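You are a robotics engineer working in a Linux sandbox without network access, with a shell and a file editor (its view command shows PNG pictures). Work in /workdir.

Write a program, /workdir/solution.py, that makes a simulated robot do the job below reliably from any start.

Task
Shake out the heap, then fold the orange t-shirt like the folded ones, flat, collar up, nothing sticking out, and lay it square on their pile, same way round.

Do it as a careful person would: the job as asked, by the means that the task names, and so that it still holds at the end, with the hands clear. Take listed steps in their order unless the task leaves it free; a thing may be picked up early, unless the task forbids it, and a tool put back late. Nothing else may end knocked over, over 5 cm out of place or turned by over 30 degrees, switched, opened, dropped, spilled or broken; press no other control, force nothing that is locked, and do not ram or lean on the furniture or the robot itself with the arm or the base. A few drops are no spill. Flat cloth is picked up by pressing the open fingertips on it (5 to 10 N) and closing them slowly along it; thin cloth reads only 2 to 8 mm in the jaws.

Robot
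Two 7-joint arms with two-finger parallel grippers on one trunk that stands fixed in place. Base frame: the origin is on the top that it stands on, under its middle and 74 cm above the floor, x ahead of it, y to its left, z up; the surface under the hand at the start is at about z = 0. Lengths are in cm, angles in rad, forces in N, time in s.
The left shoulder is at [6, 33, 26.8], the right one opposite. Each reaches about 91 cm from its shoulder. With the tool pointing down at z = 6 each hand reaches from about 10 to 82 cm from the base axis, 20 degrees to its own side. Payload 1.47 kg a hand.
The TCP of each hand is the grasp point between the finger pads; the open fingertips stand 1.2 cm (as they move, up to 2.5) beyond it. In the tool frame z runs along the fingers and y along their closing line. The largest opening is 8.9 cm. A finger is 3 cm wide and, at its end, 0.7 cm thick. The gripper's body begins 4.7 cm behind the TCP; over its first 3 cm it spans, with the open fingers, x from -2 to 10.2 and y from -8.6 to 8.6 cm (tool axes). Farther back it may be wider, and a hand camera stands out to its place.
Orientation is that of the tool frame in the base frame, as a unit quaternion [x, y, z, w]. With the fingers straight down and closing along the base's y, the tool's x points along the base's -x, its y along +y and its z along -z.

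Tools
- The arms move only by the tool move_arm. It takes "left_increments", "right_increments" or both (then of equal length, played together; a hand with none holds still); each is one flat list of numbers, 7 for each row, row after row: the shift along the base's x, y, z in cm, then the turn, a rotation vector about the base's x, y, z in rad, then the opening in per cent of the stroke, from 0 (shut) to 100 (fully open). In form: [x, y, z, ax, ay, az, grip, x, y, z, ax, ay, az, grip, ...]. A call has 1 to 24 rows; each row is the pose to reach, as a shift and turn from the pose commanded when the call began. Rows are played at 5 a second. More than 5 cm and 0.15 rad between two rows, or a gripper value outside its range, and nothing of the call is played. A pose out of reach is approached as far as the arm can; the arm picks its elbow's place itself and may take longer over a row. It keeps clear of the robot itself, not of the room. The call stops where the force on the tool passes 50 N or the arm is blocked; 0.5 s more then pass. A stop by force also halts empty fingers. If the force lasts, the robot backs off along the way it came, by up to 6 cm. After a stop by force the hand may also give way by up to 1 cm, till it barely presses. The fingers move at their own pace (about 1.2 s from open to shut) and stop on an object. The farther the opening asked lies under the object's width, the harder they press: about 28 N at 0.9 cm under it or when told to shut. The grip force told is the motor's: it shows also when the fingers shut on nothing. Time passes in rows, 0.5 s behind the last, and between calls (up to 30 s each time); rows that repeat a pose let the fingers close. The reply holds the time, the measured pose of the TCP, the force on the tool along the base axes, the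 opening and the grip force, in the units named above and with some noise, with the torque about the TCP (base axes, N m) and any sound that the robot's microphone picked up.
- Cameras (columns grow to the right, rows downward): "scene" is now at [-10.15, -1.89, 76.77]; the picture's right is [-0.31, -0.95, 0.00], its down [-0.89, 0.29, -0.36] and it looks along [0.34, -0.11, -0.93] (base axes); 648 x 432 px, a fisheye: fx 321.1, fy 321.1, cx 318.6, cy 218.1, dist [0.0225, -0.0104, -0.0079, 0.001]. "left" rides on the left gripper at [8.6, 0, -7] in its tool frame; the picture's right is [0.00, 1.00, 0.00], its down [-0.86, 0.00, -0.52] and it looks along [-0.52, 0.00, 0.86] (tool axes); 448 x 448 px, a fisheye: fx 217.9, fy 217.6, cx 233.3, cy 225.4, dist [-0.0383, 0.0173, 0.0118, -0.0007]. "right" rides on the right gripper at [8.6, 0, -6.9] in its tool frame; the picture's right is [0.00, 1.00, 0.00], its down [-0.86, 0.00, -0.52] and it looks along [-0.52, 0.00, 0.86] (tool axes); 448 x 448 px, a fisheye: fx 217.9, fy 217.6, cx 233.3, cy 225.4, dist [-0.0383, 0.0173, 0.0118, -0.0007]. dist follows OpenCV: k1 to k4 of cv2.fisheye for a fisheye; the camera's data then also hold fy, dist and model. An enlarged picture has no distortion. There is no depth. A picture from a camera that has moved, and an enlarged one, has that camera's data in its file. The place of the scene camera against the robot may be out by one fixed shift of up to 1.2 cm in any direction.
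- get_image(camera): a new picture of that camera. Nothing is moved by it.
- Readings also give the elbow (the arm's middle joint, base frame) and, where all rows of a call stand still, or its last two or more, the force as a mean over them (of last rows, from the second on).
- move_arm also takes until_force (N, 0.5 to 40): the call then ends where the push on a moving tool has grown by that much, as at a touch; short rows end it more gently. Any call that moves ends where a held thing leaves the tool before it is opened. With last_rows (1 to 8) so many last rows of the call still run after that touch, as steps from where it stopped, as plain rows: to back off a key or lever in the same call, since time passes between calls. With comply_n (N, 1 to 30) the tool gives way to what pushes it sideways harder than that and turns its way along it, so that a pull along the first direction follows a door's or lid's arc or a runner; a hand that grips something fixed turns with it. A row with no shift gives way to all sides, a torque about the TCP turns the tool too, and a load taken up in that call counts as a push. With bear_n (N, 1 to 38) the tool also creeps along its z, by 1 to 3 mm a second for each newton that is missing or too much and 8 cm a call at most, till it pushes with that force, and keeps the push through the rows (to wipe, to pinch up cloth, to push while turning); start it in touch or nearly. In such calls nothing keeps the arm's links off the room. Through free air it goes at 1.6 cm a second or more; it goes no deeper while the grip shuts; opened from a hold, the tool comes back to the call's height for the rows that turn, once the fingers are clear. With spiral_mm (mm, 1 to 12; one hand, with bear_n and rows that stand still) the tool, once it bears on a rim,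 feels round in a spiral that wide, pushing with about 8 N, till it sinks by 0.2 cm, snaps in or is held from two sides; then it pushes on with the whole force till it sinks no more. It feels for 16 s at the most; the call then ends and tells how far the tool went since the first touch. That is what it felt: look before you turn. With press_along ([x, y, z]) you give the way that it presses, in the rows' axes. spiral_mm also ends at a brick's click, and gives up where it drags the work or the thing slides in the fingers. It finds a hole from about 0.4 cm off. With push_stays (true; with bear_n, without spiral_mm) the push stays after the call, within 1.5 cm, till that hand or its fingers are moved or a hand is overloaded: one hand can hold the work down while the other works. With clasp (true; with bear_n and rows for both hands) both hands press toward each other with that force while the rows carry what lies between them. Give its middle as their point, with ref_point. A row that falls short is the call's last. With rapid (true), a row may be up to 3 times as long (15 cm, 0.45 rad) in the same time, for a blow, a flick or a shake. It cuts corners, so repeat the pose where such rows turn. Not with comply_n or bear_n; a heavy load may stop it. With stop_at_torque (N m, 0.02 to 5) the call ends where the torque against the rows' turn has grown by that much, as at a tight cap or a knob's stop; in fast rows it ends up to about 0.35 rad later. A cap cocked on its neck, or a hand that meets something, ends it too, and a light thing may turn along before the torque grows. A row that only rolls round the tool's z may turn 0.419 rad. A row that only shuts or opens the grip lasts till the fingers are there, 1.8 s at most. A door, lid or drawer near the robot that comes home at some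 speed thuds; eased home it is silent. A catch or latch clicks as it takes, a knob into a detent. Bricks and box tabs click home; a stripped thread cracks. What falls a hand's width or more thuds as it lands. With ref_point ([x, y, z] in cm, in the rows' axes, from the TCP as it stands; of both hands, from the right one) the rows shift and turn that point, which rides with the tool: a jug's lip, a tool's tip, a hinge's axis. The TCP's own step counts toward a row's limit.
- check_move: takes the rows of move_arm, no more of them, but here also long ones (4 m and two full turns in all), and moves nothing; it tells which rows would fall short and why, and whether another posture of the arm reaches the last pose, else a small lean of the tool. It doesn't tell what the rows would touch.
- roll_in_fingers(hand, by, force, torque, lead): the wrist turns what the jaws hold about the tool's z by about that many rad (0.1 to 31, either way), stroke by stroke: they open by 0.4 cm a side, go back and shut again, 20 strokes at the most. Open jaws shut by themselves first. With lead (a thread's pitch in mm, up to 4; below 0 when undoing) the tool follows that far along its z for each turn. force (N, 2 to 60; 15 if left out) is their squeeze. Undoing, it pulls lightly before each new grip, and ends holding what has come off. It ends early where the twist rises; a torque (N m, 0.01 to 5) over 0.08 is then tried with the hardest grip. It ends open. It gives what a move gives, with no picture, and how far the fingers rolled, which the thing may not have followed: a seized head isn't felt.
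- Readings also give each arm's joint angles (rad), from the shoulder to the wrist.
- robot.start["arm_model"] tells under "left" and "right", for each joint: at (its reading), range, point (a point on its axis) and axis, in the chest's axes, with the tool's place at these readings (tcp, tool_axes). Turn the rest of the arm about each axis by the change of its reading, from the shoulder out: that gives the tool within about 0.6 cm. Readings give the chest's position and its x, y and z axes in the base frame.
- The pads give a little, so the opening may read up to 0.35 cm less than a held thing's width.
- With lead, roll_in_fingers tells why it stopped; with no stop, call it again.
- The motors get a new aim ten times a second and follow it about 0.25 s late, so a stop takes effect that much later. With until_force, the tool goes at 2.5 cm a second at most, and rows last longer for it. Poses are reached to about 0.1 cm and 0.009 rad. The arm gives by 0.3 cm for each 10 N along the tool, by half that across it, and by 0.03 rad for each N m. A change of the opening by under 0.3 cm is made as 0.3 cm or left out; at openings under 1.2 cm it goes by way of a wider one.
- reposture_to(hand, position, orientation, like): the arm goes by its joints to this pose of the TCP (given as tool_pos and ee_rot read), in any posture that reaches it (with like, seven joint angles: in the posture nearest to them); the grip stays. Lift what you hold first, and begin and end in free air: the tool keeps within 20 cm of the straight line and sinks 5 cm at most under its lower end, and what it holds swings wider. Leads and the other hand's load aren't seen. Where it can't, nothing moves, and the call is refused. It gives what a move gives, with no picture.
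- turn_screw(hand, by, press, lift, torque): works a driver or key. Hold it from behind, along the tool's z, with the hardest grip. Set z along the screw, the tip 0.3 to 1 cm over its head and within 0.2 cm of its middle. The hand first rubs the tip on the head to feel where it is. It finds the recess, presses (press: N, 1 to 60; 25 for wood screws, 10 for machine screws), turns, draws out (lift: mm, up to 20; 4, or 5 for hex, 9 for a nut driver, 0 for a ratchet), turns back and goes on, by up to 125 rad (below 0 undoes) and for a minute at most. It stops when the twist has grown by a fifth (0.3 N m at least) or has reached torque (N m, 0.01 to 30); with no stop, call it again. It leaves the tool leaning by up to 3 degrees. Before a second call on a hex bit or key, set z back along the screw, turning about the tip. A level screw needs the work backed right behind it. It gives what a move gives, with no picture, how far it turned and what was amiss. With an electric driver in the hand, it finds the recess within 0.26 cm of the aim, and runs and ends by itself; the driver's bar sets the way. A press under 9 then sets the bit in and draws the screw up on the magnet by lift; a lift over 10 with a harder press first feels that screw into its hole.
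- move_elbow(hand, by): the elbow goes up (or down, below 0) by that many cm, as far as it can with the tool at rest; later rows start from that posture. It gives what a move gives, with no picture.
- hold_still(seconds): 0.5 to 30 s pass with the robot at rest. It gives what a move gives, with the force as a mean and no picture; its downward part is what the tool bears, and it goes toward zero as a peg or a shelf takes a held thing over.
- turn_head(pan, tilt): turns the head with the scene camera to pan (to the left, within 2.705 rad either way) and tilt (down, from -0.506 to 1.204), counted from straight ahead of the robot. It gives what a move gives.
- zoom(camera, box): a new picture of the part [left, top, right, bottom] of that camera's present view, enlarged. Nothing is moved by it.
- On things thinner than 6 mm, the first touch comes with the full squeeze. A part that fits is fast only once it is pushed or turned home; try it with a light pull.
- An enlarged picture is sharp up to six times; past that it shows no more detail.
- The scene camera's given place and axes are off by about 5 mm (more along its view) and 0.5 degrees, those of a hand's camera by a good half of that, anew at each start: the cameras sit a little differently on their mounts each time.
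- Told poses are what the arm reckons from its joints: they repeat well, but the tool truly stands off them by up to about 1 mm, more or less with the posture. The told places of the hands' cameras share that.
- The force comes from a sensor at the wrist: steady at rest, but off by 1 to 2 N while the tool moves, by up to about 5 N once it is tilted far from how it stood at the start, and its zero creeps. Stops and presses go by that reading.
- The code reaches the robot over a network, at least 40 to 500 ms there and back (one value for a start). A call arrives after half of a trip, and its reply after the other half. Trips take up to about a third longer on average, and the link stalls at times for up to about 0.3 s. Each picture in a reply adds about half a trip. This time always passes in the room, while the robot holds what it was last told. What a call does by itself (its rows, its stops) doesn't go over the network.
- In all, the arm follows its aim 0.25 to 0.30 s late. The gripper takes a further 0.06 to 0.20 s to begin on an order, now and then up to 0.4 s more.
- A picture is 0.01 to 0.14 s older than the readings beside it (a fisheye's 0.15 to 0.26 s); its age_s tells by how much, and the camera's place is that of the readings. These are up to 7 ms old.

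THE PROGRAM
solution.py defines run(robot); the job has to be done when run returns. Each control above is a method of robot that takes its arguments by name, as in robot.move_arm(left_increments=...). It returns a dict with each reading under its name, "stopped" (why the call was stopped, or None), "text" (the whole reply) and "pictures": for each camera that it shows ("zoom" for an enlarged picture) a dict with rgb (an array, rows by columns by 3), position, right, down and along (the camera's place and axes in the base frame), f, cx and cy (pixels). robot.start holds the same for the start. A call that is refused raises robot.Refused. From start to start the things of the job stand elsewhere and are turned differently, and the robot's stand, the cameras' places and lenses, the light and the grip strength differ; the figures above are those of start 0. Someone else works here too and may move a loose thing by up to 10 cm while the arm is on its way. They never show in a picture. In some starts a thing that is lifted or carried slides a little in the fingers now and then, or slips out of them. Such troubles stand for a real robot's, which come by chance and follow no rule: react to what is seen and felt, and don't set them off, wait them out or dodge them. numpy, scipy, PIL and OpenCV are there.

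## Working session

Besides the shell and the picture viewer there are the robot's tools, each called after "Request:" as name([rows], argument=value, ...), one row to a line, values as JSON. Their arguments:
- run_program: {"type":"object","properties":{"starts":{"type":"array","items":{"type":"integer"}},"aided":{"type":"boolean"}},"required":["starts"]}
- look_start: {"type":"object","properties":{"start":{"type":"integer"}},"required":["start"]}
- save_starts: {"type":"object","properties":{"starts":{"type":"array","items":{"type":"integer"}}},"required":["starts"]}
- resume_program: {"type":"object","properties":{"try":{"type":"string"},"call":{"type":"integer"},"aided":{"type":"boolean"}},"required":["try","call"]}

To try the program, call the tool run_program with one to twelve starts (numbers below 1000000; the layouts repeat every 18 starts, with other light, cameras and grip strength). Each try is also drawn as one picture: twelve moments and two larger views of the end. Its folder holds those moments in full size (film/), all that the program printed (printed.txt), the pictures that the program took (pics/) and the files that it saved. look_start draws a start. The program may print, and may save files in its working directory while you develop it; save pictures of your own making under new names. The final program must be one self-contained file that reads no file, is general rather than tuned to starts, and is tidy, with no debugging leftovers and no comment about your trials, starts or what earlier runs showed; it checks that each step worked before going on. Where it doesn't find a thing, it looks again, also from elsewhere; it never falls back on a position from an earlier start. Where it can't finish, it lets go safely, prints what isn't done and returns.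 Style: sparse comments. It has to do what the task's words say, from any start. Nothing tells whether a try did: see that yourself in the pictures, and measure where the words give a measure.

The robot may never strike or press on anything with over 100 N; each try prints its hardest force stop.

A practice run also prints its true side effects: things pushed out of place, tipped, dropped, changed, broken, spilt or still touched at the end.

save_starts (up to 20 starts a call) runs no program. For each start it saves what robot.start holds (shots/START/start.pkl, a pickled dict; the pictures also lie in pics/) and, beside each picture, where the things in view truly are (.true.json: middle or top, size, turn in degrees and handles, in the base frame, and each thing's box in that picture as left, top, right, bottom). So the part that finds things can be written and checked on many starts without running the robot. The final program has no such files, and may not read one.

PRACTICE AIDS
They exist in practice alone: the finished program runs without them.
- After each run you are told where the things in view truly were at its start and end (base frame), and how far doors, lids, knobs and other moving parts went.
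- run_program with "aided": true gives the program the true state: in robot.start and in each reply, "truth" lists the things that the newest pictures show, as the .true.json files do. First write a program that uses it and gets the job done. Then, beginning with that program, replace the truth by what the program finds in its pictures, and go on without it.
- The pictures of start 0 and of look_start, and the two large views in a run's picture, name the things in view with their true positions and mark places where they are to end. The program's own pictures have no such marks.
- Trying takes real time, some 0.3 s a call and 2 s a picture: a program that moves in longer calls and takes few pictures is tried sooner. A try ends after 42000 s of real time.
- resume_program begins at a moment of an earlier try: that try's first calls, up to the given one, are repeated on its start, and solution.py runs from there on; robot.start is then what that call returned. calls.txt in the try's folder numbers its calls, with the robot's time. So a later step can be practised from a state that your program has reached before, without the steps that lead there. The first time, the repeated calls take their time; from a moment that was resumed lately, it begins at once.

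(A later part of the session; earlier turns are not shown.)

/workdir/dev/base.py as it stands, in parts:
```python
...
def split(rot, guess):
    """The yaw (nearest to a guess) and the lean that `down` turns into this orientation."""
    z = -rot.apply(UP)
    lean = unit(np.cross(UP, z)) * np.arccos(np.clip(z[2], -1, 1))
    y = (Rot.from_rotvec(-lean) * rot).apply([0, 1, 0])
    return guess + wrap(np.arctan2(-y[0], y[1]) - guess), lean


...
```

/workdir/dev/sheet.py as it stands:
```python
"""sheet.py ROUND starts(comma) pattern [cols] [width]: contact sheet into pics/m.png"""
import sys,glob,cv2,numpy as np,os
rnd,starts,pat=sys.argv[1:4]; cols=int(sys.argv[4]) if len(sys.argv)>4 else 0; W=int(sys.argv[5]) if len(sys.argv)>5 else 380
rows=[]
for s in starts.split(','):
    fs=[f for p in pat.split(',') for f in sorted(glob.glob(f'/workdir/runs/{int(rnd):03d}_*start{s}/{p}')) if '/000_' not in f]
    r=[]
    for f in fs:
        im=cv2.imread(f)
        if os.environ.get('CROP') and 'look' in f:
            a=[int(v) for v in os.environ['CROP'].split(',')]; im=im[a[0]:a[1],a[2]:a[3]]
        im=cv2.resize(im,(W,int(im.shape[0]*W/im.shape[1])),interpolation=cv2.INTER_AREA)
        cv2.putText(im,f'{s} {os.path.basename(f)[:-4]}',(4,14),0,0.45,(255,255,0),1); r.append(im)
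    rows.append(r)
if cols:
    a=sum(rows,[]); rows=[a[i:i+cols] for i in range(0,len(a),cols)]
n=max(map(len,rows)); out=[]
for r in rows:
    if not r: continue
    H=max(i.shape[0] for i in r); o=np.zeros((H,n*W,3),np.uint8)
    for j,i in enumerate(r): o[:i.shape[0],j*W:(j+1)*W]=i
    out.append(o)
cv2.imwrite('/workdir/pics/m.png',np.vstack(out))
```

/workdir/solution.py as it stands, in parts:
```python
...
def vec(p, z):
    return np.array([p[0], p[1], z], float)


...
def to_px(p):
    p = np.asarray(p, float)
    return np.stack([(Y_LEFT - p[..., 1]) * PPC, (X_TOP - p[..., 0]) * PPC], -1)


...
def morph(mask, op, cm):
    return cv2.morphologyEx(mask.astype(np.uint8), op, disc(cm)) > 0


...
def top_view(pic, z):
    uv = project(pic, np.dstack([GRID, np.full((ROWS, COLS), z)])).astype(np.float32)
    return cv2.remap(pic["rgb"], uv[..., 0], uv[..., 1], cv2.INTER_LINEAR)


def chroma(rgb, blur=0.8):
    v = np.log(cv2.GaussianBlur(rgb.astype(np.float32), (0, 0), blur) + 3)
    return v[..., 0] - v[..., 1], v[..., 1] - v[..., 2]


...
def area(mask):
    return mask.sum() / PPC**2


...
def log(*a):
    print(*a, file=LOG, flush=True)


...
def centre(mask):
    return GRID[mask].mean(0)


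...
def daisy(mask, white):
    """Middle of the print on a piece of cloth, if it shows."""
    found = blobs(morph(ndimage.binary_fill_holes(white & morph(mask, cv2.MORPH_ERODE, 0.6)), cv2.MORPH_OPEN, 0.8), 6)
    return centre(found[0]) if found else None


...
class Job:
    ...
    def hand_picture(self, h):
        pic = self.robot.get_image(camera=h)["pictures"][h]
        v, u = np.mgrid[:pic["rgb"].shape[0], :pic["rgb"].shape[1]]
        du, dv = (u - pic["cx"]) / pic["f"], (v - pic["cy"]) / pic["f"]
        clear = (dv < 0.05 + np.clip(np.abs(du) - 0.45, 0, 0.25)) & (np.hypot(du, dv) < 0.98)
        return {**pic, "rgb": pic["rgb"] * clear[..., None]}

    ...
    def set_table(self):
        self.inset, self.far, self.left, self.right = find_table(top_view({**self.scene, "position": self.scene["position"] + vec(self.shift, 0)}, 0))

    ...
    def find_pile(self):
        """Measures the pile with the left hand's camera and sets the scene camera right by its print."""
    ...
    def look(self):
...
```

View /workdir/pics/m.png

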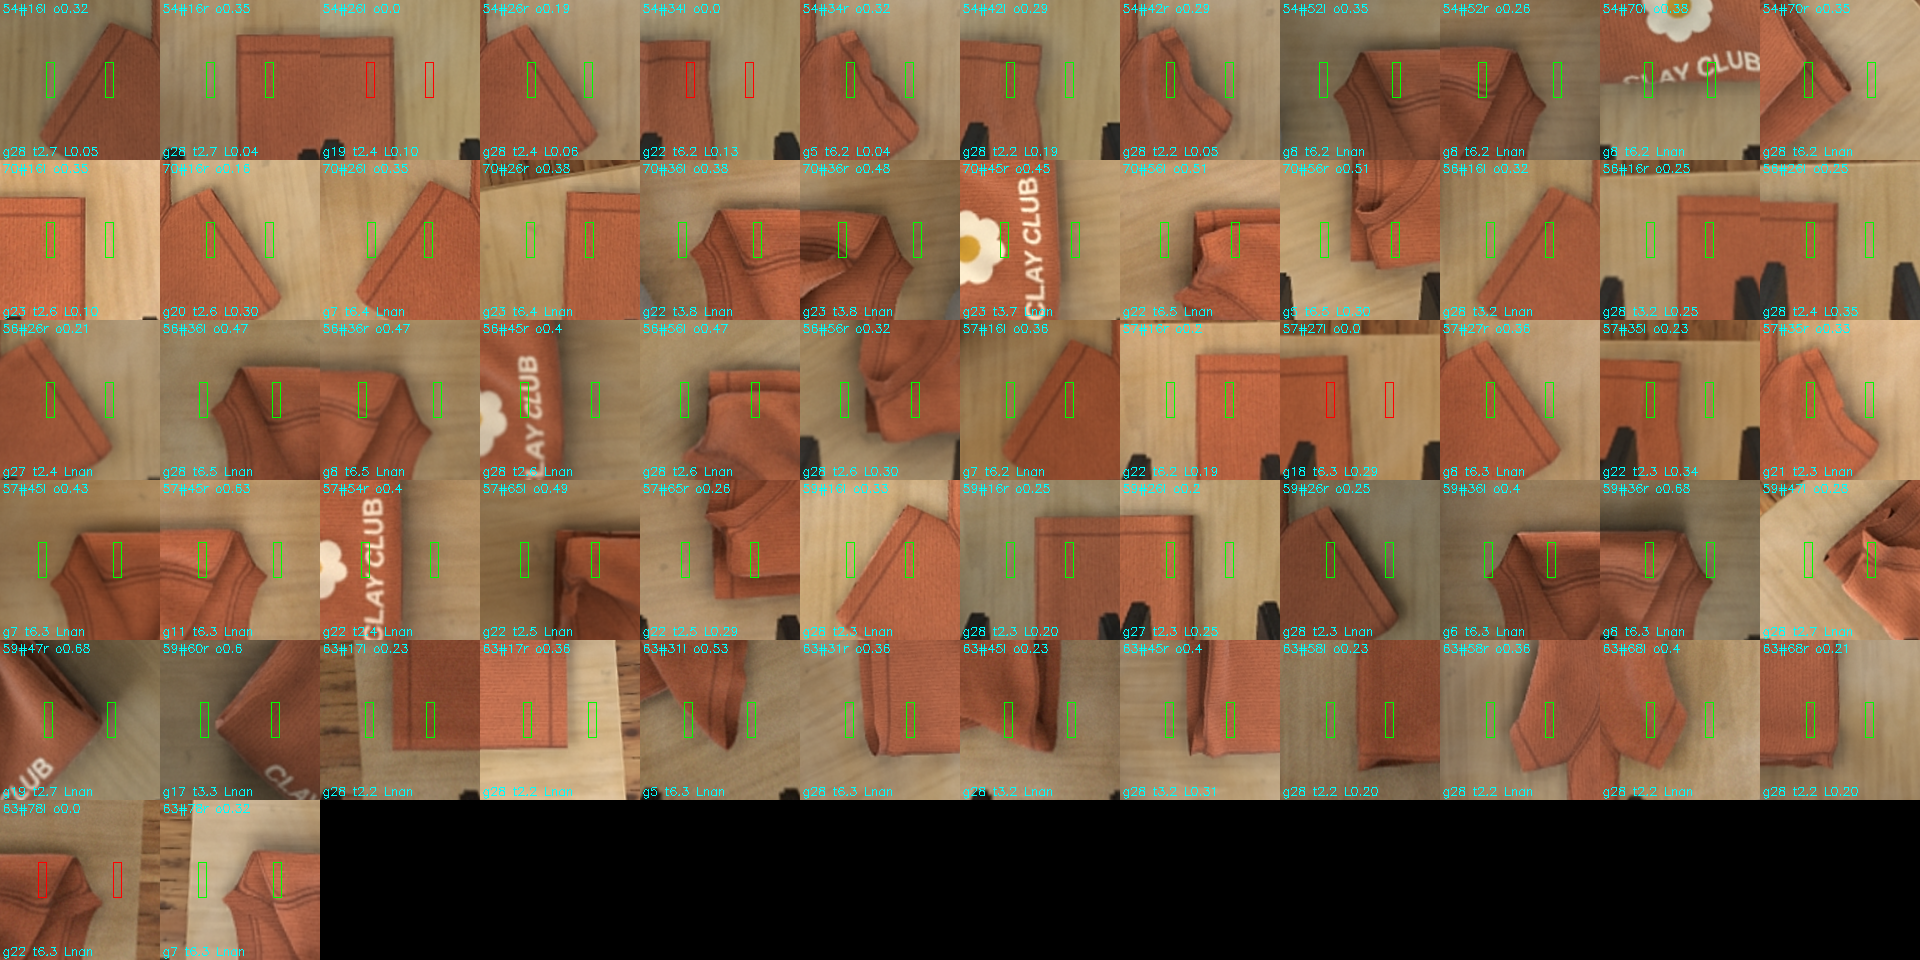

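```bash
cd /workdir; python3 - <<'E'
import cv2,numpy as np
f=['runs/011_start54/pics/067_left.png','runs/011_start54/pics/072_zoom.png','runs/011_start54/pics/076_right.png']
import glob
for s in (57,59):
    print(s,[x.split('/')[-1] for x in sorted(glob.glob(f'runs/011_start{s}/pics/*.png'))])
cv2.imwrite('pics/m2.png',np.hstack([cv2.resize(cv2.imread(x),(560,560)) for x in f]))
E
CROP=0,380,60,600 python3 dev/sheet.py 11 61,63,55,58,60,64,73 'look*.png' 0 270; for s in 61 63 55 58 60 64 73; do echo "-- $s"; grep -E "^(packet|match|RETRY|Trace|hang|span)" runs/011_start$s/log.txt | cut -c1-110; done
```

```text
57 ['000_left.png', '000_right.png', '000_scene.png', '005_scene.png', '006_zoom.png', '008_left.png', '010_left.png', '013_zoom.png', '015_left.png', '016_right.png', '022_left.png', '028_zoom.png', '030_left.png', '031_right.png', '039_zoom.png', '041_left.png', '042_right.png', '048_left.png', '052_zoom.png', '054_left.png', '055_right.png', '061_left.png', '065_zoom.png', '068_right.png', '074_right.png', '078_zoom.png', '080_left.png', '081_right.png', '085_left.png', '087_zoom.png', '090_zoom.png', '092_left.png', '093_right.png', '099_zoom.png', '100_zoom.png', '102_left.png']
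59 ['000_left.png', '000_right.png', '000_scene.png', '005_scene.png', '006_zoom.png', '008_left.png', '010_left.png', '013_zoom.png', '015_left.png', '016_right.png', '022_left.png', '026_zoom.png', '028_left.png', '029_right.png', '035_left.png', '039_zoom.png', '041_left.png', '042_right.png', '048_left.png', '052_zoom.png', '053_zoom.png', '056_left.png', '057_right.png', '064_zoom.png', '070_zoom.png', '071_zoom.png', '073_right.png', '080_zoom.png', '085_zoom.png', '086_zoom.png', '087_zoom.png', '090_left.png']
-- 61
hanging 50.1 pale 0.0
span 33.34583815569584 hem True
match () [65.78021152 -3.9395556 ] 3.15 miss 0.0 0.15 over 0.0 short 125.04
match (1,) [66.23640935  0.92025883] 3.16 miss 0.0 0.2 over 0.0 short 72.44
match (1, -1) [66.82387645 -0.18333834] 3.17 miss 0.0 0.2 over 0.0 short 21.84
match (1, -1) [81.29427252  0.28784344] 3.18 miss 0.27 1.87 over 0.0 short 185.24
match (1,) [81.91997355 -0.5051596 ] 3.14 miss 0.31 2.22 over 0.0 short 489.08
hanging 22.6 pale 0.0
span 26.53557043988016 hem False
-- 63
hanging 49.8 pale 0.0
span 33.46950005994494 hem True
match () [ 60.58262079 -18.16492257] 2.41 miss 0.37 1.33 over 14.84 short 346.88
hanging 45.5 pale 0.0
span 32.1710704874398 hem True
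match () [11.21531664 -5.07320674] 0.04 miss 0.12 0.77 over 0.0 short 188.6
hanging 52.0 pale 0.0
span 32.153451277353135 hem True
match () [12.56046266 -4.92641552] -0.02 miss 0.0 0.44 over 0.0 short 150.8
match (-1,) [12.91356667  1.20299388] -0.05 miss 0.05 0.68 over 0.0 short 121.16
packet [37.11972542  0.82652849] 0.04 [20.3307062  48.31316131] 1.1 0.3 [0.22501279 4.86793966]
match (-1, 1) [12.82994776 -0.31820952] 0.05 miss 0.0 0.28 over 0.0 short 26.52
RETRY the fingers missed the cloth
-- 55
match () [ 18.78572527 -18.31287789] 5.3 miss 0.41 4.11 over 0.0 short 1085.32
hanging 53.1 pale 0.095
match () [ 60.46612799 -26.98489371] 3.19 miss 0.41 4.49 over 5.4 short 1138.76
hanging 30.1 pale 0.0
span 38.611367973037694 hem False
match () [69.63937232 19.9657706 ] 4.01 miss 0.25 1.34 over 0.92 short 297.6
hanging 47.1 pale 0.096
span 32.22914323652416 hem True
match () [ 4.68110652 -4.94063855] 0.05 miss 0.52 1.39 over 0.0 short 231.84
hanging 39.9 pale 0.073
span 50.33330826247171 hem False
-- 58
match () [ 55.73031858 -46.48945707] 2.76 miss 0.34 4.16 over 1.08 short 1020.4
hanging 51.7 pale 0.021
match () [ 10.8381624  -49.24003793] 0.55 miss 0.32 2.45 over 0.0 short 745.52
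hanging 47.4 pale 0.339
span 27.964487066231165 hem False
match () [ 37.46966434 -35.54643272] 1.55 miss 0.48 4.34 over 52.0 short 736.6
hanging 28.2 pale 0.0
span 48.58565029380588 hem False
-- 60
match () [ 49.18676785 -70.75818536] 2.21 miss 0.42 6.08 over 1.76 short 1021.4
hanging 55.5 pale 0.137
match () [ 22.91735663 -65.5847229 ] 1.57 miss 0.45 4.86 over 1.84 short 755.16
hanging 35.1 pale 0.0
span 43.025936692415634 hem False
match () [48.05544604  9.88597957] 4.72 miss 0.39 1.62 over 0.0 short 437.76
hanging 44.2 pale 0.064
span 39.5789787610175 hem False
match () [ 25.41986243 -28.17297302] 0.71 miss 0.38 1.77 over 64.6 short 323.08
hanging 31.5 pale 0.0
span 48.26023776227229 hem False
match () [47.40893701 10.05018143] 4.72 miss 0.47 2.06 over 2.2 short 713.24
hanging 51.4 pale 0.013
span 27.579753798179308 hem True
-- 64
match () [ 61.8370124  -54.07110868] 2.75 miss 0.29 3.42 over 0.08 short 1089.04
hanging 39.7 pale 0.0
match () [ 62.01765771 -27.2580058 ] 3.09 miss 0.48 5.54 over 3.84 short 1150.8
hanging 44.1 pale 0.052
span 39.870709573907384 hem False
match () [18.31020545 -5.95262373] -0.15 miss 0.08 0.43 over 0.0 short 179.36
match (-1,) [18.95609605  1.00525697] -0.18 miss 0.17 0.46 over 0.0 short 198.8
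match () [ 64.51342254 -15.56618765] 2.51 miss 0.39 2.48 over 5.76 short 551.8
hanging 46.8 pale 0.1
span 25.128313439527805 hem False
-- 73
match () [ 46.39390098 -60.74051522] 2.21 miss 0.46 6.25 over 0.92 short 984.48
hanging 54.3 pale 0.095
match () [ 20.61583794 -60.38966534] 1.43 miss 0.22 1.78 over 0.4 short 798.72
RETRY the shirt is not where it was seen
match () [ 20.40876278 -60.51054062] 1.42 miss 0.21 1.73 over 0.44 short 791.64
hanging 34.6 pale 0.0
span 44.93604633688426 hem False
match () [46.6839198  20.60805411] 4.82 miss 0.33 1.1 over 5.84 short 126.04
hanging 48.3 pale 0.203
span 39.71814410424677 hem False
match () [ 23.77227394 -22.12379618] 0.77 miss 0.44 2.42 over 53.32 short 267.88
hanging 28.9 pale 0.0
span 45.69227108357989 hem False
```

View /workdir/pics/m2.png

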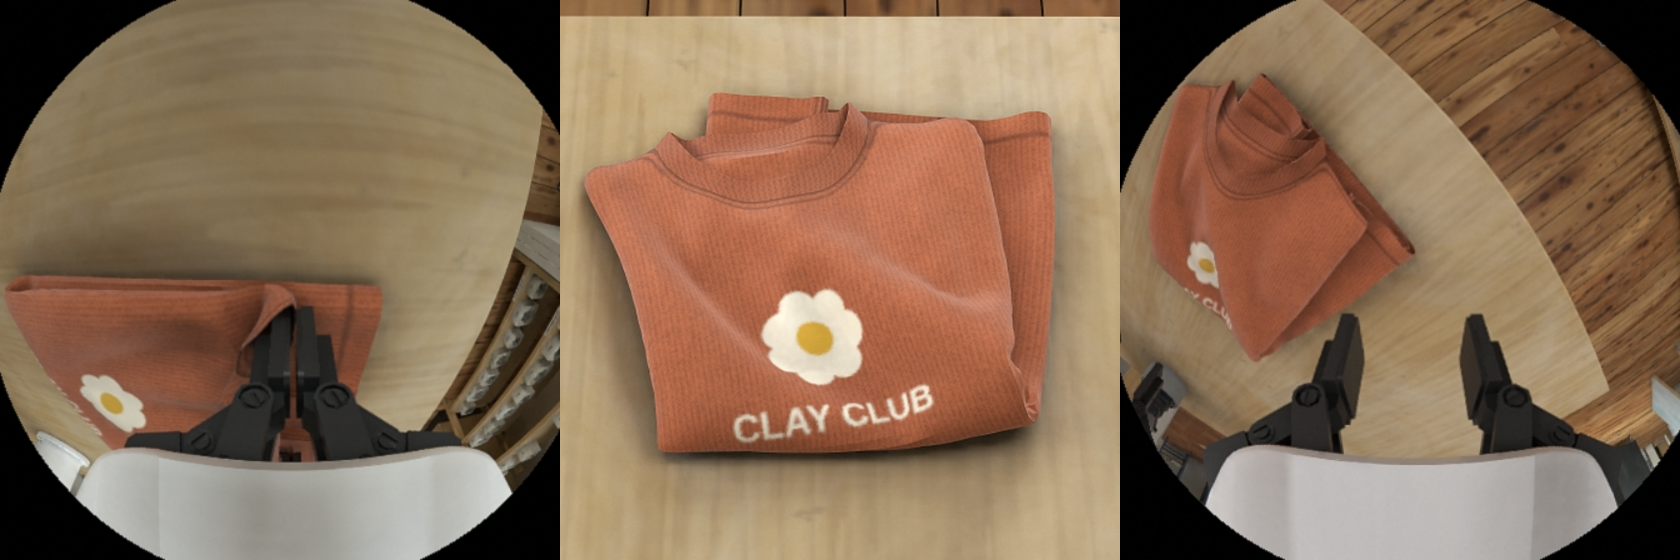

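View /workdir/pics/m.png

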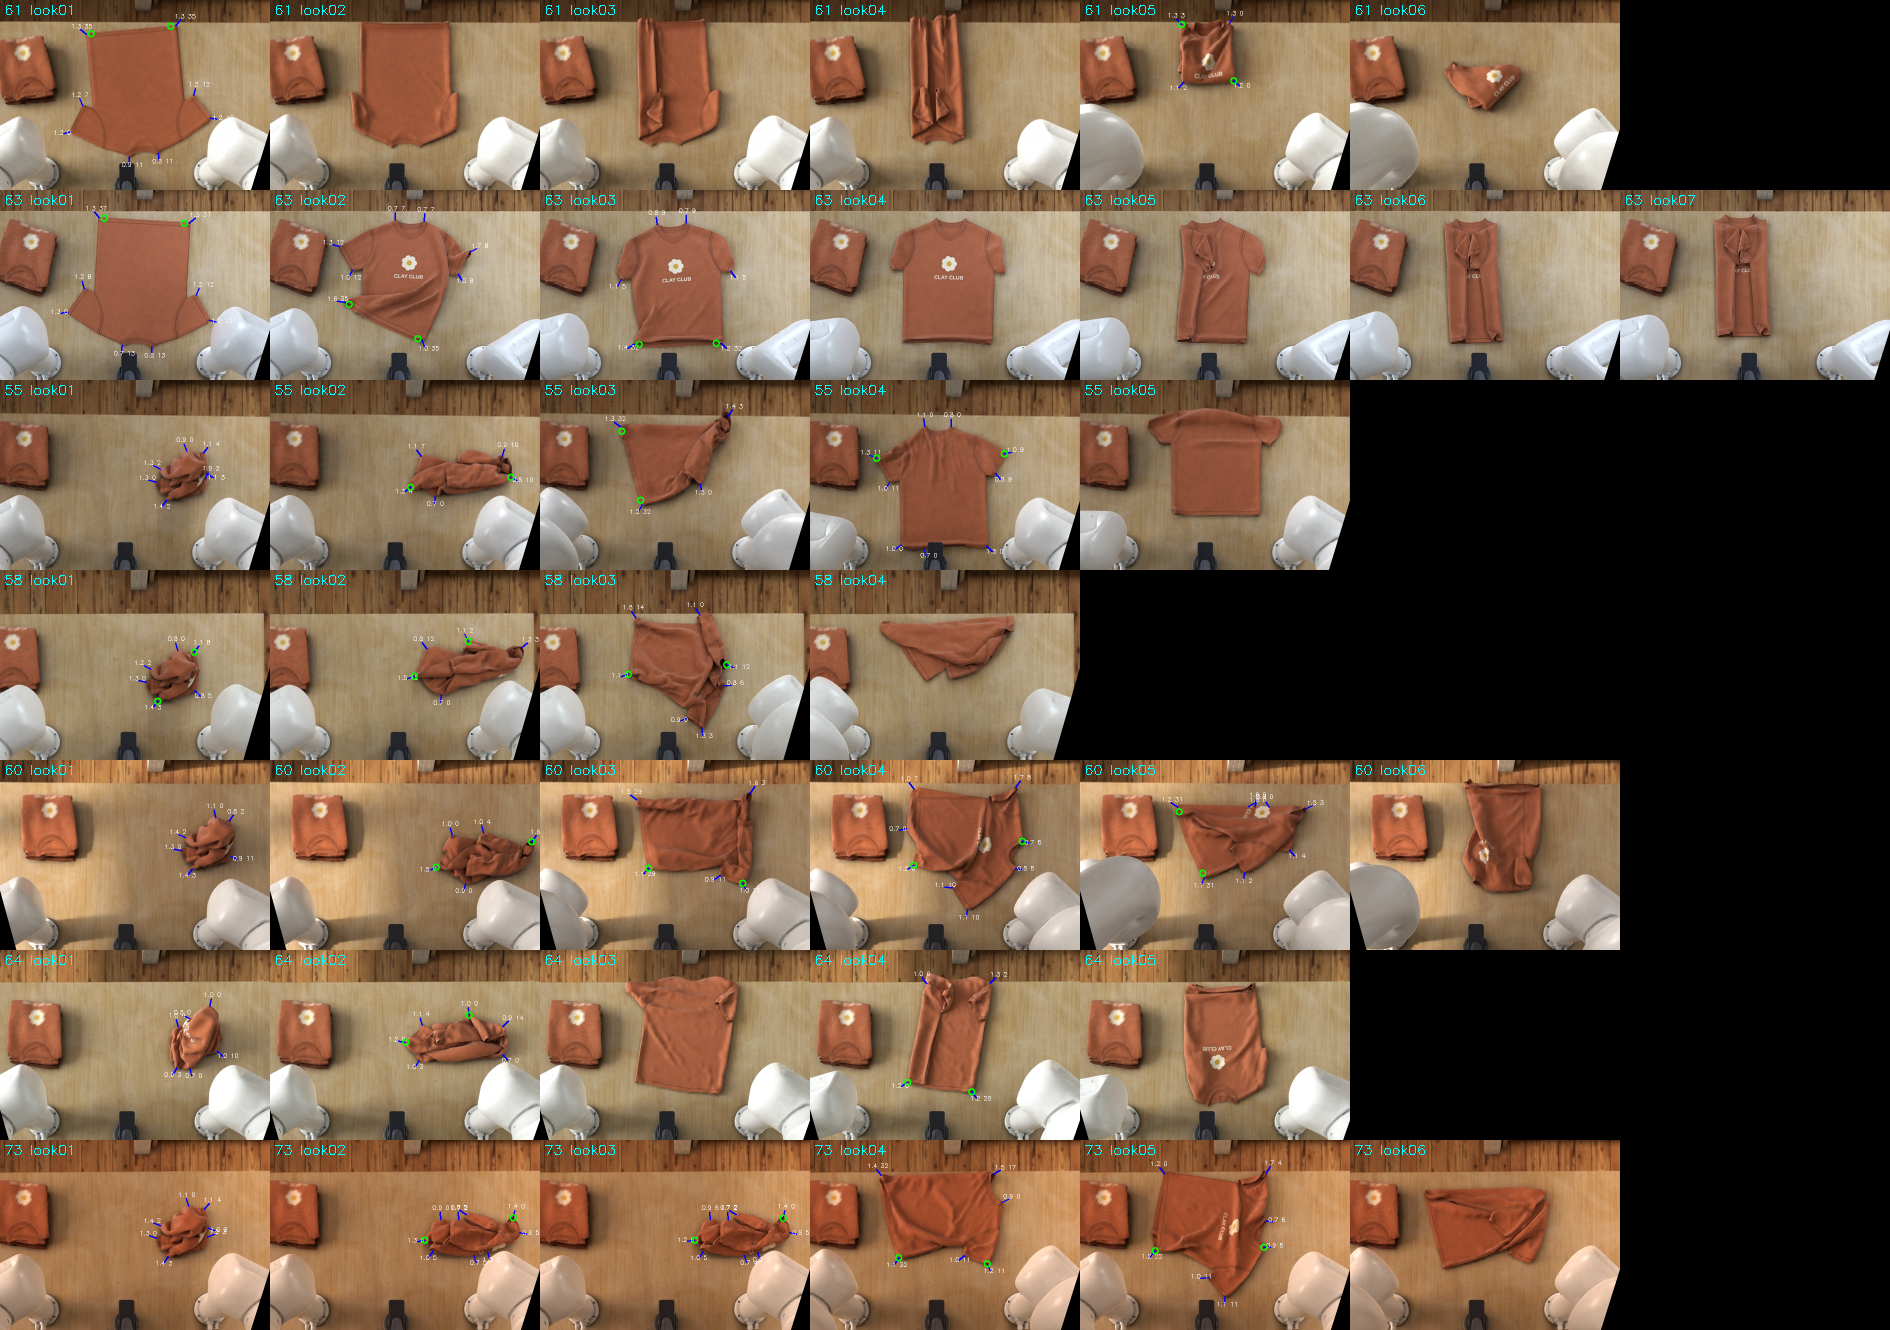

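```bash
cd /workdir; python3 - <<'E'
import cv2,numpy as np
L=[(61,2),(61,4),(61,5),(63,2),(63,3),(63,4),(55,4),(64,3),(64,4),(58,3),(60,3),(73,4)]
c=[]
for s,k in L:
    im=cv2.imread(f'runs/011_start{s}/look{k:02d}.png')[10:370,130:510]; im=cv2.resize(im,None,fx=1.3,fy=1.3,interpolation=cv2.INTER_CUBIC); cv2.putText(im,f'{s} {k}',(4,14),0,.5,(255,255,0),1); c.append(im)
cv2.imwrite('pics/m.png',np.vstack([np.hstack(c[i:i+4]) for i in range(0,12,4)]))
E
for s in 61 63 55 64; do echo -- $s; grep -E "^(look|pile)" runs/011_start$s/log.txt | cut -c1-200; done; awk '/^look 1/,/^look 2/' runs/011_start63/log.txt | cut -c1-200
```

```text
-- 61
pile [44.27234081 38.94561411] 97.07016684375463 [20.58533517 21.27317676] 3.4007174968205707 shift [-1.49736961 -1.18798551] table 65.89578173628684 67.10225563909775 -58.59140798203732
look 1 1987 {'top_z': 0.8, 'own_corners': [[60.9, 16.1, 0.2], [64.2, -20.3, 0.3], [26.6, -33.0, 0.3], [21.5, 21.7, 0.3]], 'lies_open': 1.0, 'neck': [14.4, -6.6, 0.2]}
look 2 1805 {'top_z': 1.9, 'own_corners': [[65.3, 14.5, 0.3], [65.1, -21.0, 0.8], [27.6, -18.3, 0.1], [28.1, 11.3, 0.1]], 'lies_open': 0.95, 'neck': [17.7, -3.3, 0.2]}
look 3 1385 {'top_z': 3.5, 'own_corners': [[64.9, 5.6, 2.4], [66.1, -15.5, 0.7], [29.2, -15.9, 0.1], [28.2, 7.1, 1.3]], 'lies_open': 0.74, 'neck': [18.3, 0.6, 0.2]}
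look 4 974 {'top_z': 3.0, 'own_corners': [[65.5, 4.9, 2.3], [65.6, -3.6, 2.8], [28.8, -4.4, 2.0], [27.7, 7.9, 1.1]], 'lies_open': 0.53, 'neck': [19.0, -0.6, 0.2]}
look 5 507 {'top_z': 4.5, 'own_corners': [[63.2, 4.4, 1.7], [63.6, -4.6, 1.5], [53.5, -3.5, 1.2], [46.0, 11.0, 1.3]], 'lies_open': 0.26, 'neck': [63.1, 0.0, 2.3]}
look 6 367 {'top_z': 4.8, 'own_corners': [[49.3, 9.3, 1.0], [32.0, -2.6, 0.2], [40.8, -6.0, 1.7], [32.5, 2.5, 0.1]], 'lies_open': 0.2, 'neck': [45.1, 5.1, 0.2]}
-- 63
pile [45.6711752  38.59763603] 70.6813309741666 [20.26760572 21.09340048] 3.167427283068375 shift [-1.1078733 -1.2322005] table 66.34068136272549 66.14240825945463 -59.98704971383686
look 1 2002 {'top_z': 0.7, 'own_corners': [[63.0, 11.9, 0.2], [60.9, -24.5, 0.3], [21.7, -31.4, 0.3], [24.9, 23.4, 0.3]], 'lies_open': 1.0, 'neck': [13.6, -3.5, 0.2]}
look 2 1597 {'top_z': 3.2, 'own_corners': [[29.6, 21.3, 1.5], [14.4, -9.6, 1.7], [47.0, -27.6, 1.0], [52.3, 22.6, 0.2]], 'lies_open': 0.84, 'neck': [60.6, -4.2, 0.2]}
look 3 1779 {'top_z': 2.3, 'own_corners': [[12.6, 13.7, 1.1], [13.2, -20.9, 1.4], [48.4, -19.7, 0.1], [44.5, 14.5, 0.1]], 'lies_open': 0.93, 'neck': [59.4, -1.3, 0.2]}
look 4 1815 {'top_z': 2.1, 'own_corners': [[13.9, 14.1, 1.5], [13.1, -20.6, 0.8], [49.1, -19.3, 0.1], [49.2, 12.9, 0.1]], 'lies_open': 0.96, 'neck': [61.1, -4.8, 0.2]}
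look 5 1370 {'top_z': 2.8, 'own_corners': [[14.7, 6.6, 1.8], [13.5, -14.5, 1.0], [48.8, -18.5, 0.1], [48.2, 4.2, 2.6]], 'lies_open': 0.72, 'neck': [60.8, 0.9, 0.2]}
look 6 996 {'top_z': 3.7, 'own_corners': [[14.5, 5.1, 1.8], [16.6, -6.8, 2.5], [49.5, -0.4, 1.6], [49.1, 8.4, 2.2]], 'lies_open': 0.53, 'neck': [61.1, 3.1, 0.2]}
look 7 986 {'top_z': 3.7, 'own_corners': [[17.1, 6.1, 1.8], [18.8, -5.9, 2.5], [51.5, -0.4, 1.6], [51.2, 8.5, 2.3]], 'lies_open': 0.53, 'neck': [62.9, 3.3, 0.2]}
-- 55
pile [42.38753092 39.77464985] 84.20542235829157 [20.46540462 21.2468851 ] 3.293622467097526 shift [-0.80930038 -0.99367407] table 60.73504140379653 66.67369169191637 -58.00371825085103
look 1 285 {'top_z': 12.8, 'own_corners': [[43.3, -23.4, 0.2], [35.4, -25.4, 0.2], [33.5, -13.2, 0.1], [41.2, -30.3, 0.4]], 'lies_open': 0.17, 'neck': [27.3, -17.4, 0.1]}
look 2 532 {'top_z': 4.8, 'own_corners': [[36.3, -9.1, 0.2], [33.4, -5.1, 0.7], [42.5, -24.9, 2.2], [37.6, -20.3, 3.1]], 'lies_open': 0.29, 'neck': [38.5, -41.6, 1.6]}
look 3 976 {'top_z': 4.5, 'own_corners': [[25.2, 9.7, 0.2], [54.3, 18.1, 0.2], [42.2, -13.8, 0.1], [37.2, -7.6, 2.2]], 'lies_open': 0.53, 'neck': [54.8, -22.2, 1.9]}
look 4 1741 {'top_z': 2.0, 'own_corners': [[8.2, -19.8, 0.2], [7.8, 12.2, 0.3], [43.1, 22.9, 1.0], [44.7, -26.4, 0.8]], 'lies_open': 0.94, 'neck': [54.2, -0.8, 0.2]}
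look 5 1586 {'top_z': 3.0, 'own_corners': [[20.9, -21.4, 0.2], [21.0, 12.4, 0.7], [56.8, 22.6, 1.1], [57.0, -29.0, 1.1]], 'lies_open': 0.9, 'neck': [62.4, -3.8, -0.8]}
-- 64
pile [38.89326077 34.91746331] 85.09954917674607 [20.55334296 21.24952388] 3.4760016820960744 shift [-1.18408383  0.48777481] table 61.90260521042087 60.97677028391876 -64.83492312871732
look 1 349 {'top_z': 12.8, 'own_corners': [[28.7, -25.6, 0.2], [36.6, -23.7, 0.2], [38.4, -35.8, 0.1], [30.8, -18.8, 0.4]], 'lies_open': 0.16, 'neck': [44.7, -31.6, 0.1]}
look 2 559 {'top_z': 5.1, 'own_corners': [[32.0, -26.1, 0.2], [29.7, -8.1, 0.3], [36.3, -3.7, 1.8], [36.7, -32.7, 4.1]], 'lies_open': 0.29, 'neck': [37.0, -17.2, 4.8]}
look 3 1591 {'top_z': 2.9, 'own_corners': [[16.2, -21.0, 0.5], [21.3, 12.3, 0.3], [59.2, 15.7, 1.4], [52.2, -20.4, 1.6]], 'lies_open': 0.87, 'neck': [62.7, -10.4, -1.8]}
look 4 1153 {'top_z': 5.0, 'own_corners': [[16.9, -14.0, 0.6], [20.1, 4.8, 1.5], [53.6, -2.7, 4.5], [52.6, -13.9, 1.6]], 'lies_open': 0.64, 'neck': [62.6, -5.2, -3.3]}
look 5 1374 {'top_z': 3.3, 'own_corners': [[56.8, -17.4, 2.6], [58.8, 2.4, 0.2], [26.6, 4.9, 0.1], [28.9, -17.4, 0.4]], 'lies_open': 0.72, 'neck': [13.6, -5.8, 0.2]}
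look 1 2002 {'top_z': 0.7, 'own_corners': [[63.0, 11.9, 0.2], [60.9, -24.5, 0.3], [21.7, -31.4, 0.3], [24.9, 23.4, 0.3]], 'lies_open': 1.0, 'neck': [13.6, -3.5, 0.2]}
#12 zoom:zoom t=14.2 (+0.0, real 4/82) 
#13 pinch:move_arm t=16.7 (+2.5, real 8/90) | l [62.2, 8.2, 14.4] F[0, 0, 0] o4.72 g0 j3=0.5 | r [60.3, -23.7, 14.4] F[0, 0, 0] o4.91 g0 j3=0.2 
#14 hand_picture:get_image t=16.7 (+0.0, real 3/93) 
#15 hand_picture:get_image t=16.7 (+0.0, real 4/96) 
register [-0.2  0.8] 0.85 {'left': (array([-0.4,  0.8]), 0.96), 'right': (array([0. , 1.4]), 0.96)}
#16 pinch:move_arm t=18.8 (+2.1, real 29/126) | l [62.0, 9.1, 2.8] F[0, 0, 0] o4.72 g0 j3=0.4 | r [60.5, -22.4, 2.8] F[0, 0, 0] o4.91 g0 j3=0.2 
#17 pinch:move_arm t=21.0 (+2.2, real 159/284) | l [62.1, 8.9, 2.7] F[0, -1, 6] o0.23 g28 j3=0.4 | r [60.6, -22.3, 2.5] F[-1, 1, 6] o0.36 g28 j3=0.2 
#18 move:move_arm t=23.4 (+2.4, real 157/442) | l [32.9, 11.8, 56.9] F[0, 0, 0] o0.23 g27 j3=0.5 | r [32.9, -17.7, 57.0] F[-1, 0, 0] o0.36 g28 j3=0.3 
#19 move:move_arm t=25.4 (+2.0, real 90/531) | l [33.0, 14.0, 56.9] F[0, -2, 0] o0.23 g28 j3=0.4 | r [32.9, -20.0, 56.9] F[0, 2, 0] o0.36 g28 j3=0.3 stopped in row 3 (left hand): the force on the tool
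#20 move:move_arm t=28.7 (+3.3, real 119/650) | l [33.1, 13.8, 57.2] F[0, -2, 0] o0.23 g28 j3=0.4 | r [33.2, -19.7, 57.2] F[0, 1, 0] o0.36 g28 j3=0.3 
#21 zoom:zoom t=28.7 (+0.0, real 7/658) 
hanging 49.8 pale 0.0
span 33.46950005994494 hem True
#22 move:move_arm t=34.0 (+5.3, real 301/959) | l [17.0, 13.8, 3.6] F[0, -1, 0] o0.23 g28 j3=0.5 | r [17.0, -19.8, 3.7] F[0, 1, 0] o0.32 g28 j3=0.3 
#23 let_go:move_arm t=37.3 (+3.3, real 172/1131) | l [14.0, 13.7, 6.6] F[0, 0, 0] o4.47 g0 j3=0.5 | r [14.0, -19.7, 6.7] F[0, 0, 0] o4.43 g0 j3=-0.8 
#24 park:move_arm t=39.4 (+2.1, real 100/1231) | l [29.0, 45.9, 30.6] F[0, 0, 0] o4.43 g0 j3=-0.1 | r [29.1, -46.1, 30.6] F[0, 0, 0] o4.43 g0 j3=-0.7 
#25 zoom:zoom t=39.4 (+0.0, real 4/1235) 
look 2 1597 {'top_z': 3.2, 'own_corners': [[29.6, 21.3, 1.5], [14.4, -9.6, 1.7], [47.0, -27.6, 1.0], [52.3, 22.6, 0.2]], 'lies_open': 0.84, 'neck': [60.6, -4.2, 0.2]}
```

View /workdir/pics/m.png

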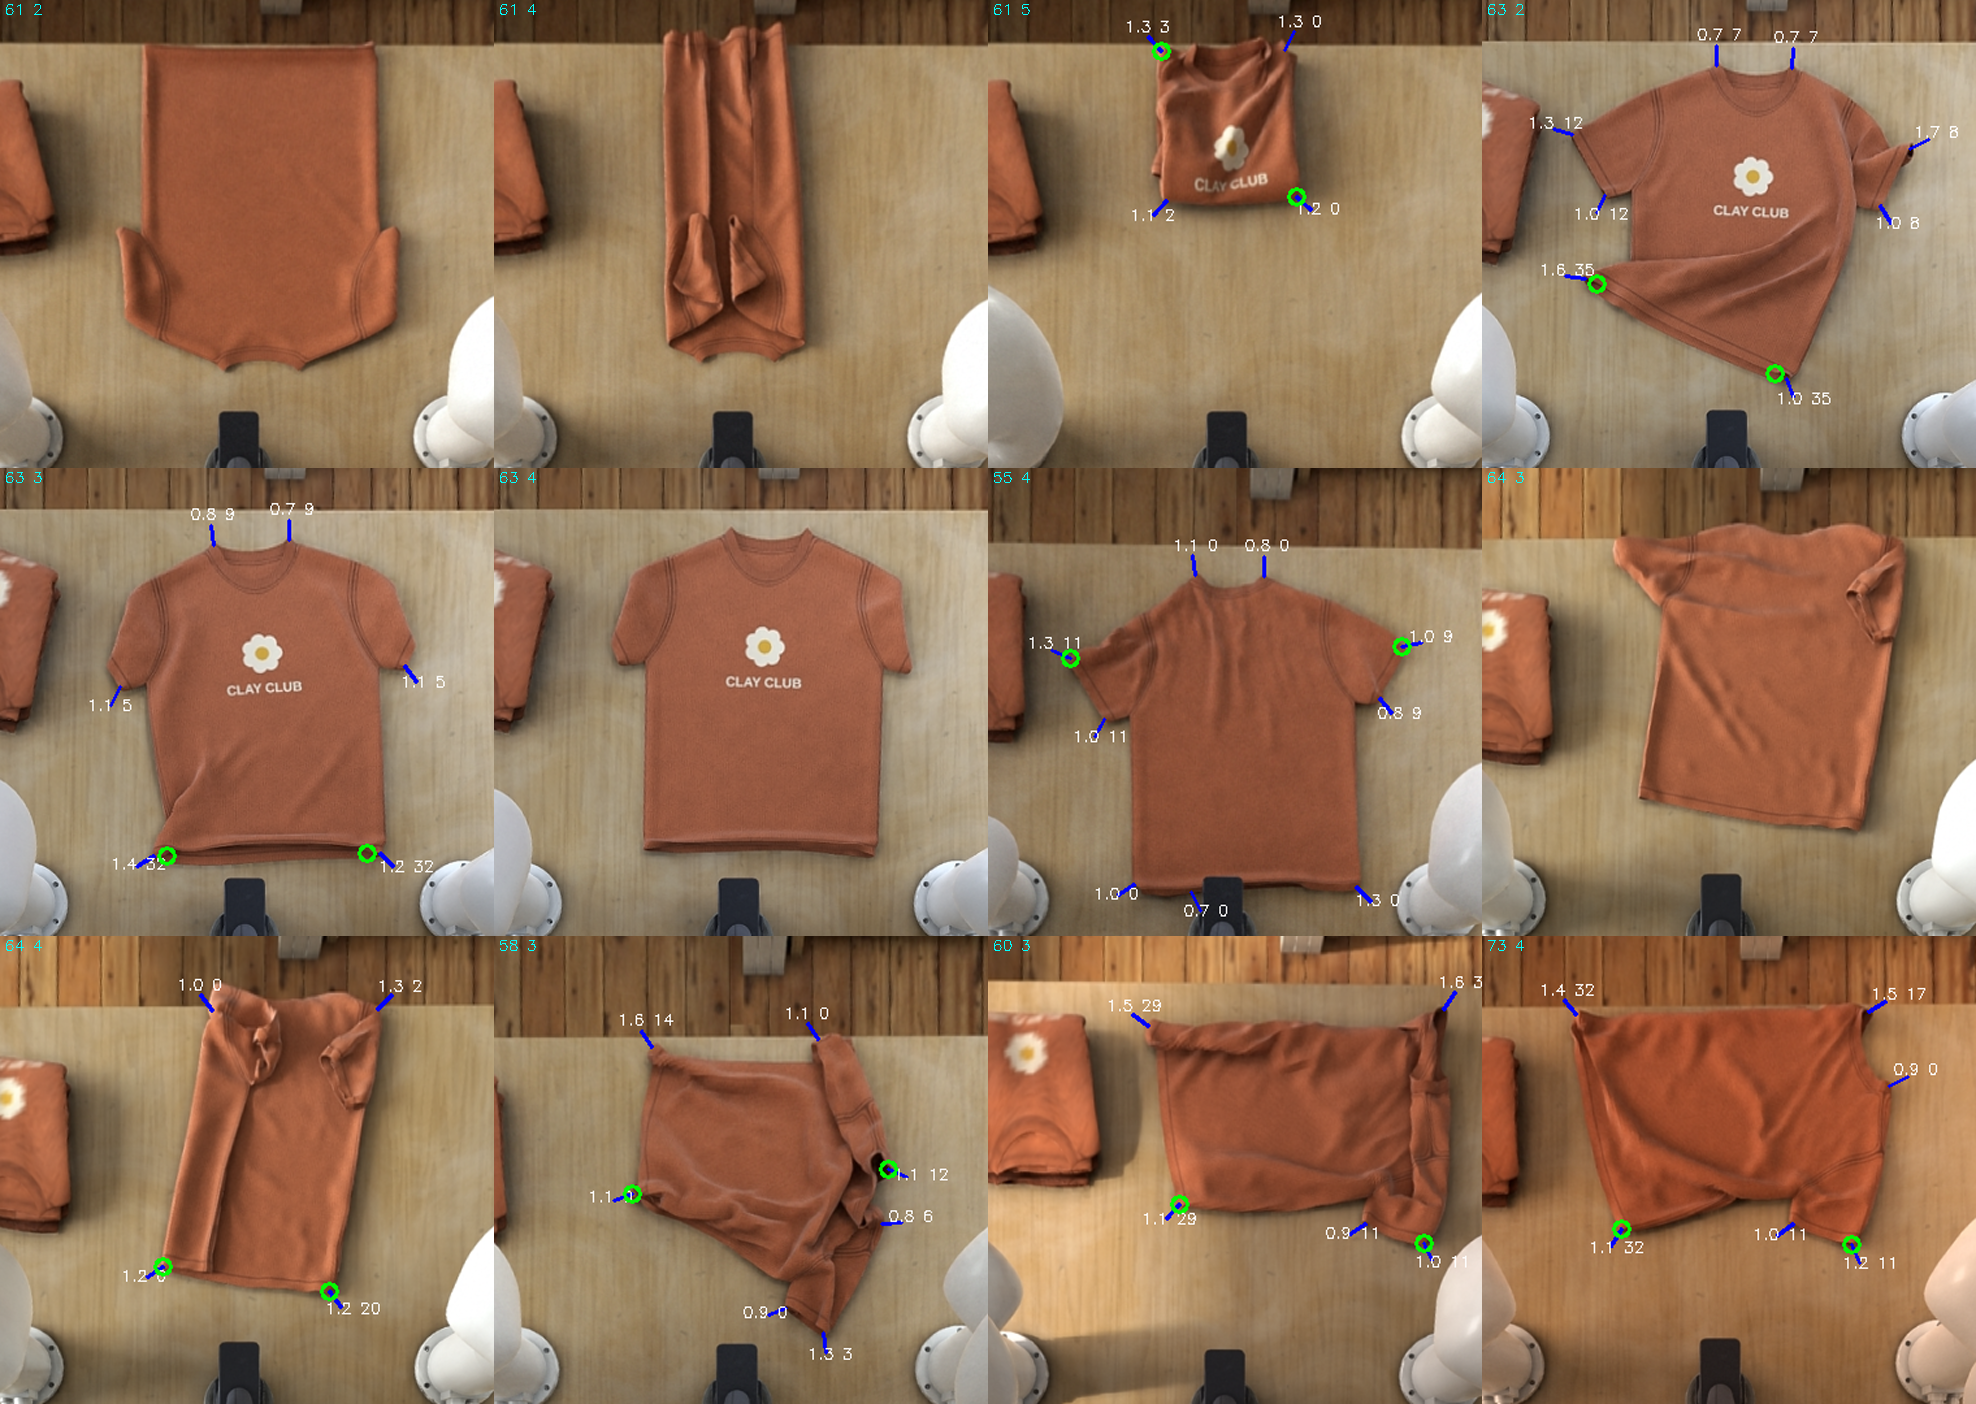

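```bash
cd /workdir; cp solution.py dev/solution_r11.py; cat > dev/replay.py <<'E'
"""Rebuilds a Job at each look of a recorded try."""
import sys,json,glob,cv2,re,ast,os,numpy as np
os.makedirs('/tmp/rep_start0',exist_ok=True); os.chdir('/tmp/rep_start0')
sys.path.insert(0,'/workdir'); import solution as S
S.dev_look=lambda *a:None
def load(f):
    p=json.load(open(f[:-4]+'.json')); p['rgb']=cv2.imread(f)[...,::-1].copy(); return p
def looks(rnd,s):
    d=glob.glob(f'/workdir/runs/{rnd:03d}_*start{s}')[0]
    files=[f for f in sorted(glob.glob(d+'/pics/*.png')) if '/000_' not in f]; k=0; seq=[]
    for l in open(d+'/log.txt'):
        if l[0]=='#' and re.search(r':(get_image|zoom) ',l): seq.append(('pic',files[k])); k+=1
        elif l[0]=='#': seq.append(('move',None))
        elif l.startswith('look '): seq.append(('look',l))
    pics=[f for t,f in seq if t=='pic']
    J=S.Job.__new__(S.Job); J.shift=np.zeros(2); J.frame,J.folded,J.held,J.trust,J.last=None,(),[],False,None
    q=[]
    class R:
        def zoom(self,**k): return {'pictures':{'zoom':load(q.pop(0))}}
    J.robot=R(); J.scene=load(pics[0]); J.set_table(); q.append(pics[1]); hp=pics[2:4]
    class Rb:
        def get_image(self,camera): return {'pictures':{camera:load(hp.pop(0))}}
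    def over(p):
        r=J.robot; J.robot=Rb(); pic=J.hand_picture('left'); J.robot=r; return pic
    J.over_pile=over; J.park=lambda *a,**k:None; J.find_pile(); n=0
    for i,(t,l) in enumerate(seq):
        if t=='look':
            n+=1; q[:]=[seq[i-1][1]]; J.look(); q[:]=[seq[i+1][1] if i+1<len(seq) and seq[i+1][0]=='pic' and 'zoom' in seq[i+1][1] else seq[i-1][1]]*3
            J.view={**load(seq[i-1][1])}; J.view['position']=np.array(J.view['position'])+S.vec(J.shift,0)
            m=re.search(r'\{.*\}',l)
            yield n,J,ast.literal_eval(m[0]) if m else None
E
cat > dev/t6.py <<'E'
from replay import *
c=[]
for s,ks in ((59,[4]),(61,[5]),(54,[6]),(70,[4,5]),(57,[6]),(60,[4,5,6]),(73,[5]),(63,[2]),(64,[1])):
    for n,J,t in looks(11,s):
        if n in ks:
            rgb=S.top_view(J.view,0.4); red,yel=S.chroma(rgb); lvl=np.median(red[J.mask])
            pale=(red<lvl-0.27)&S.morph(J.mask,cv2.MORPH_ERODE,0.6)
            u,v=S.to_px(S.centre(J.mask)).astype(int); cut=lambda a:a[max(v-110,0):max(v-110,0)+220,u-110:u+110]
            g=lambda m:np.dstack([m.astype(np.uint8)*255]*3)
            o=S.morph(S.ndimage.binary_fill_holes(pale),cv2.MORPH_OPEN,0.8)
            print(s,n,round(lvl,2),S.area(o),S.daisy(J.mask,J.white))
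            c.append(np.vstack([cut(rgb[...,::-1]),cut(g(J.white)//2+g(J.mask)//3),cut(g(pale)//2+g(o)//2)]))
cv2.imwrite('/workdir/pics/m.png',np.hstack(c)[:,:2640])
E
cd dev; python3 t6.py
```

```text
59 4 0.5 26.04 None
61 5 0.56 25.32 None
54 6 0.5 27.28 [42.10974155  0.16182903]
70 4 0.58 30.92 [40.76375199 -6.17742448]
70 5 0.6 18.76 [49.96384181 -6.76158192]
57 6 0.55 22.36 [ 48.51894484 -11.05563549]
60 4 0.6 23.44 None
60 5 0.61 0.0 None
60 6 0.6 18.36 None
73 5 0.72 19.88 [ 39.37286136 -11.7439528 ]
63 2 0.5 27.4 [44.92331407 -5.5938343 ]
64 1 0.53 0.0 None
```

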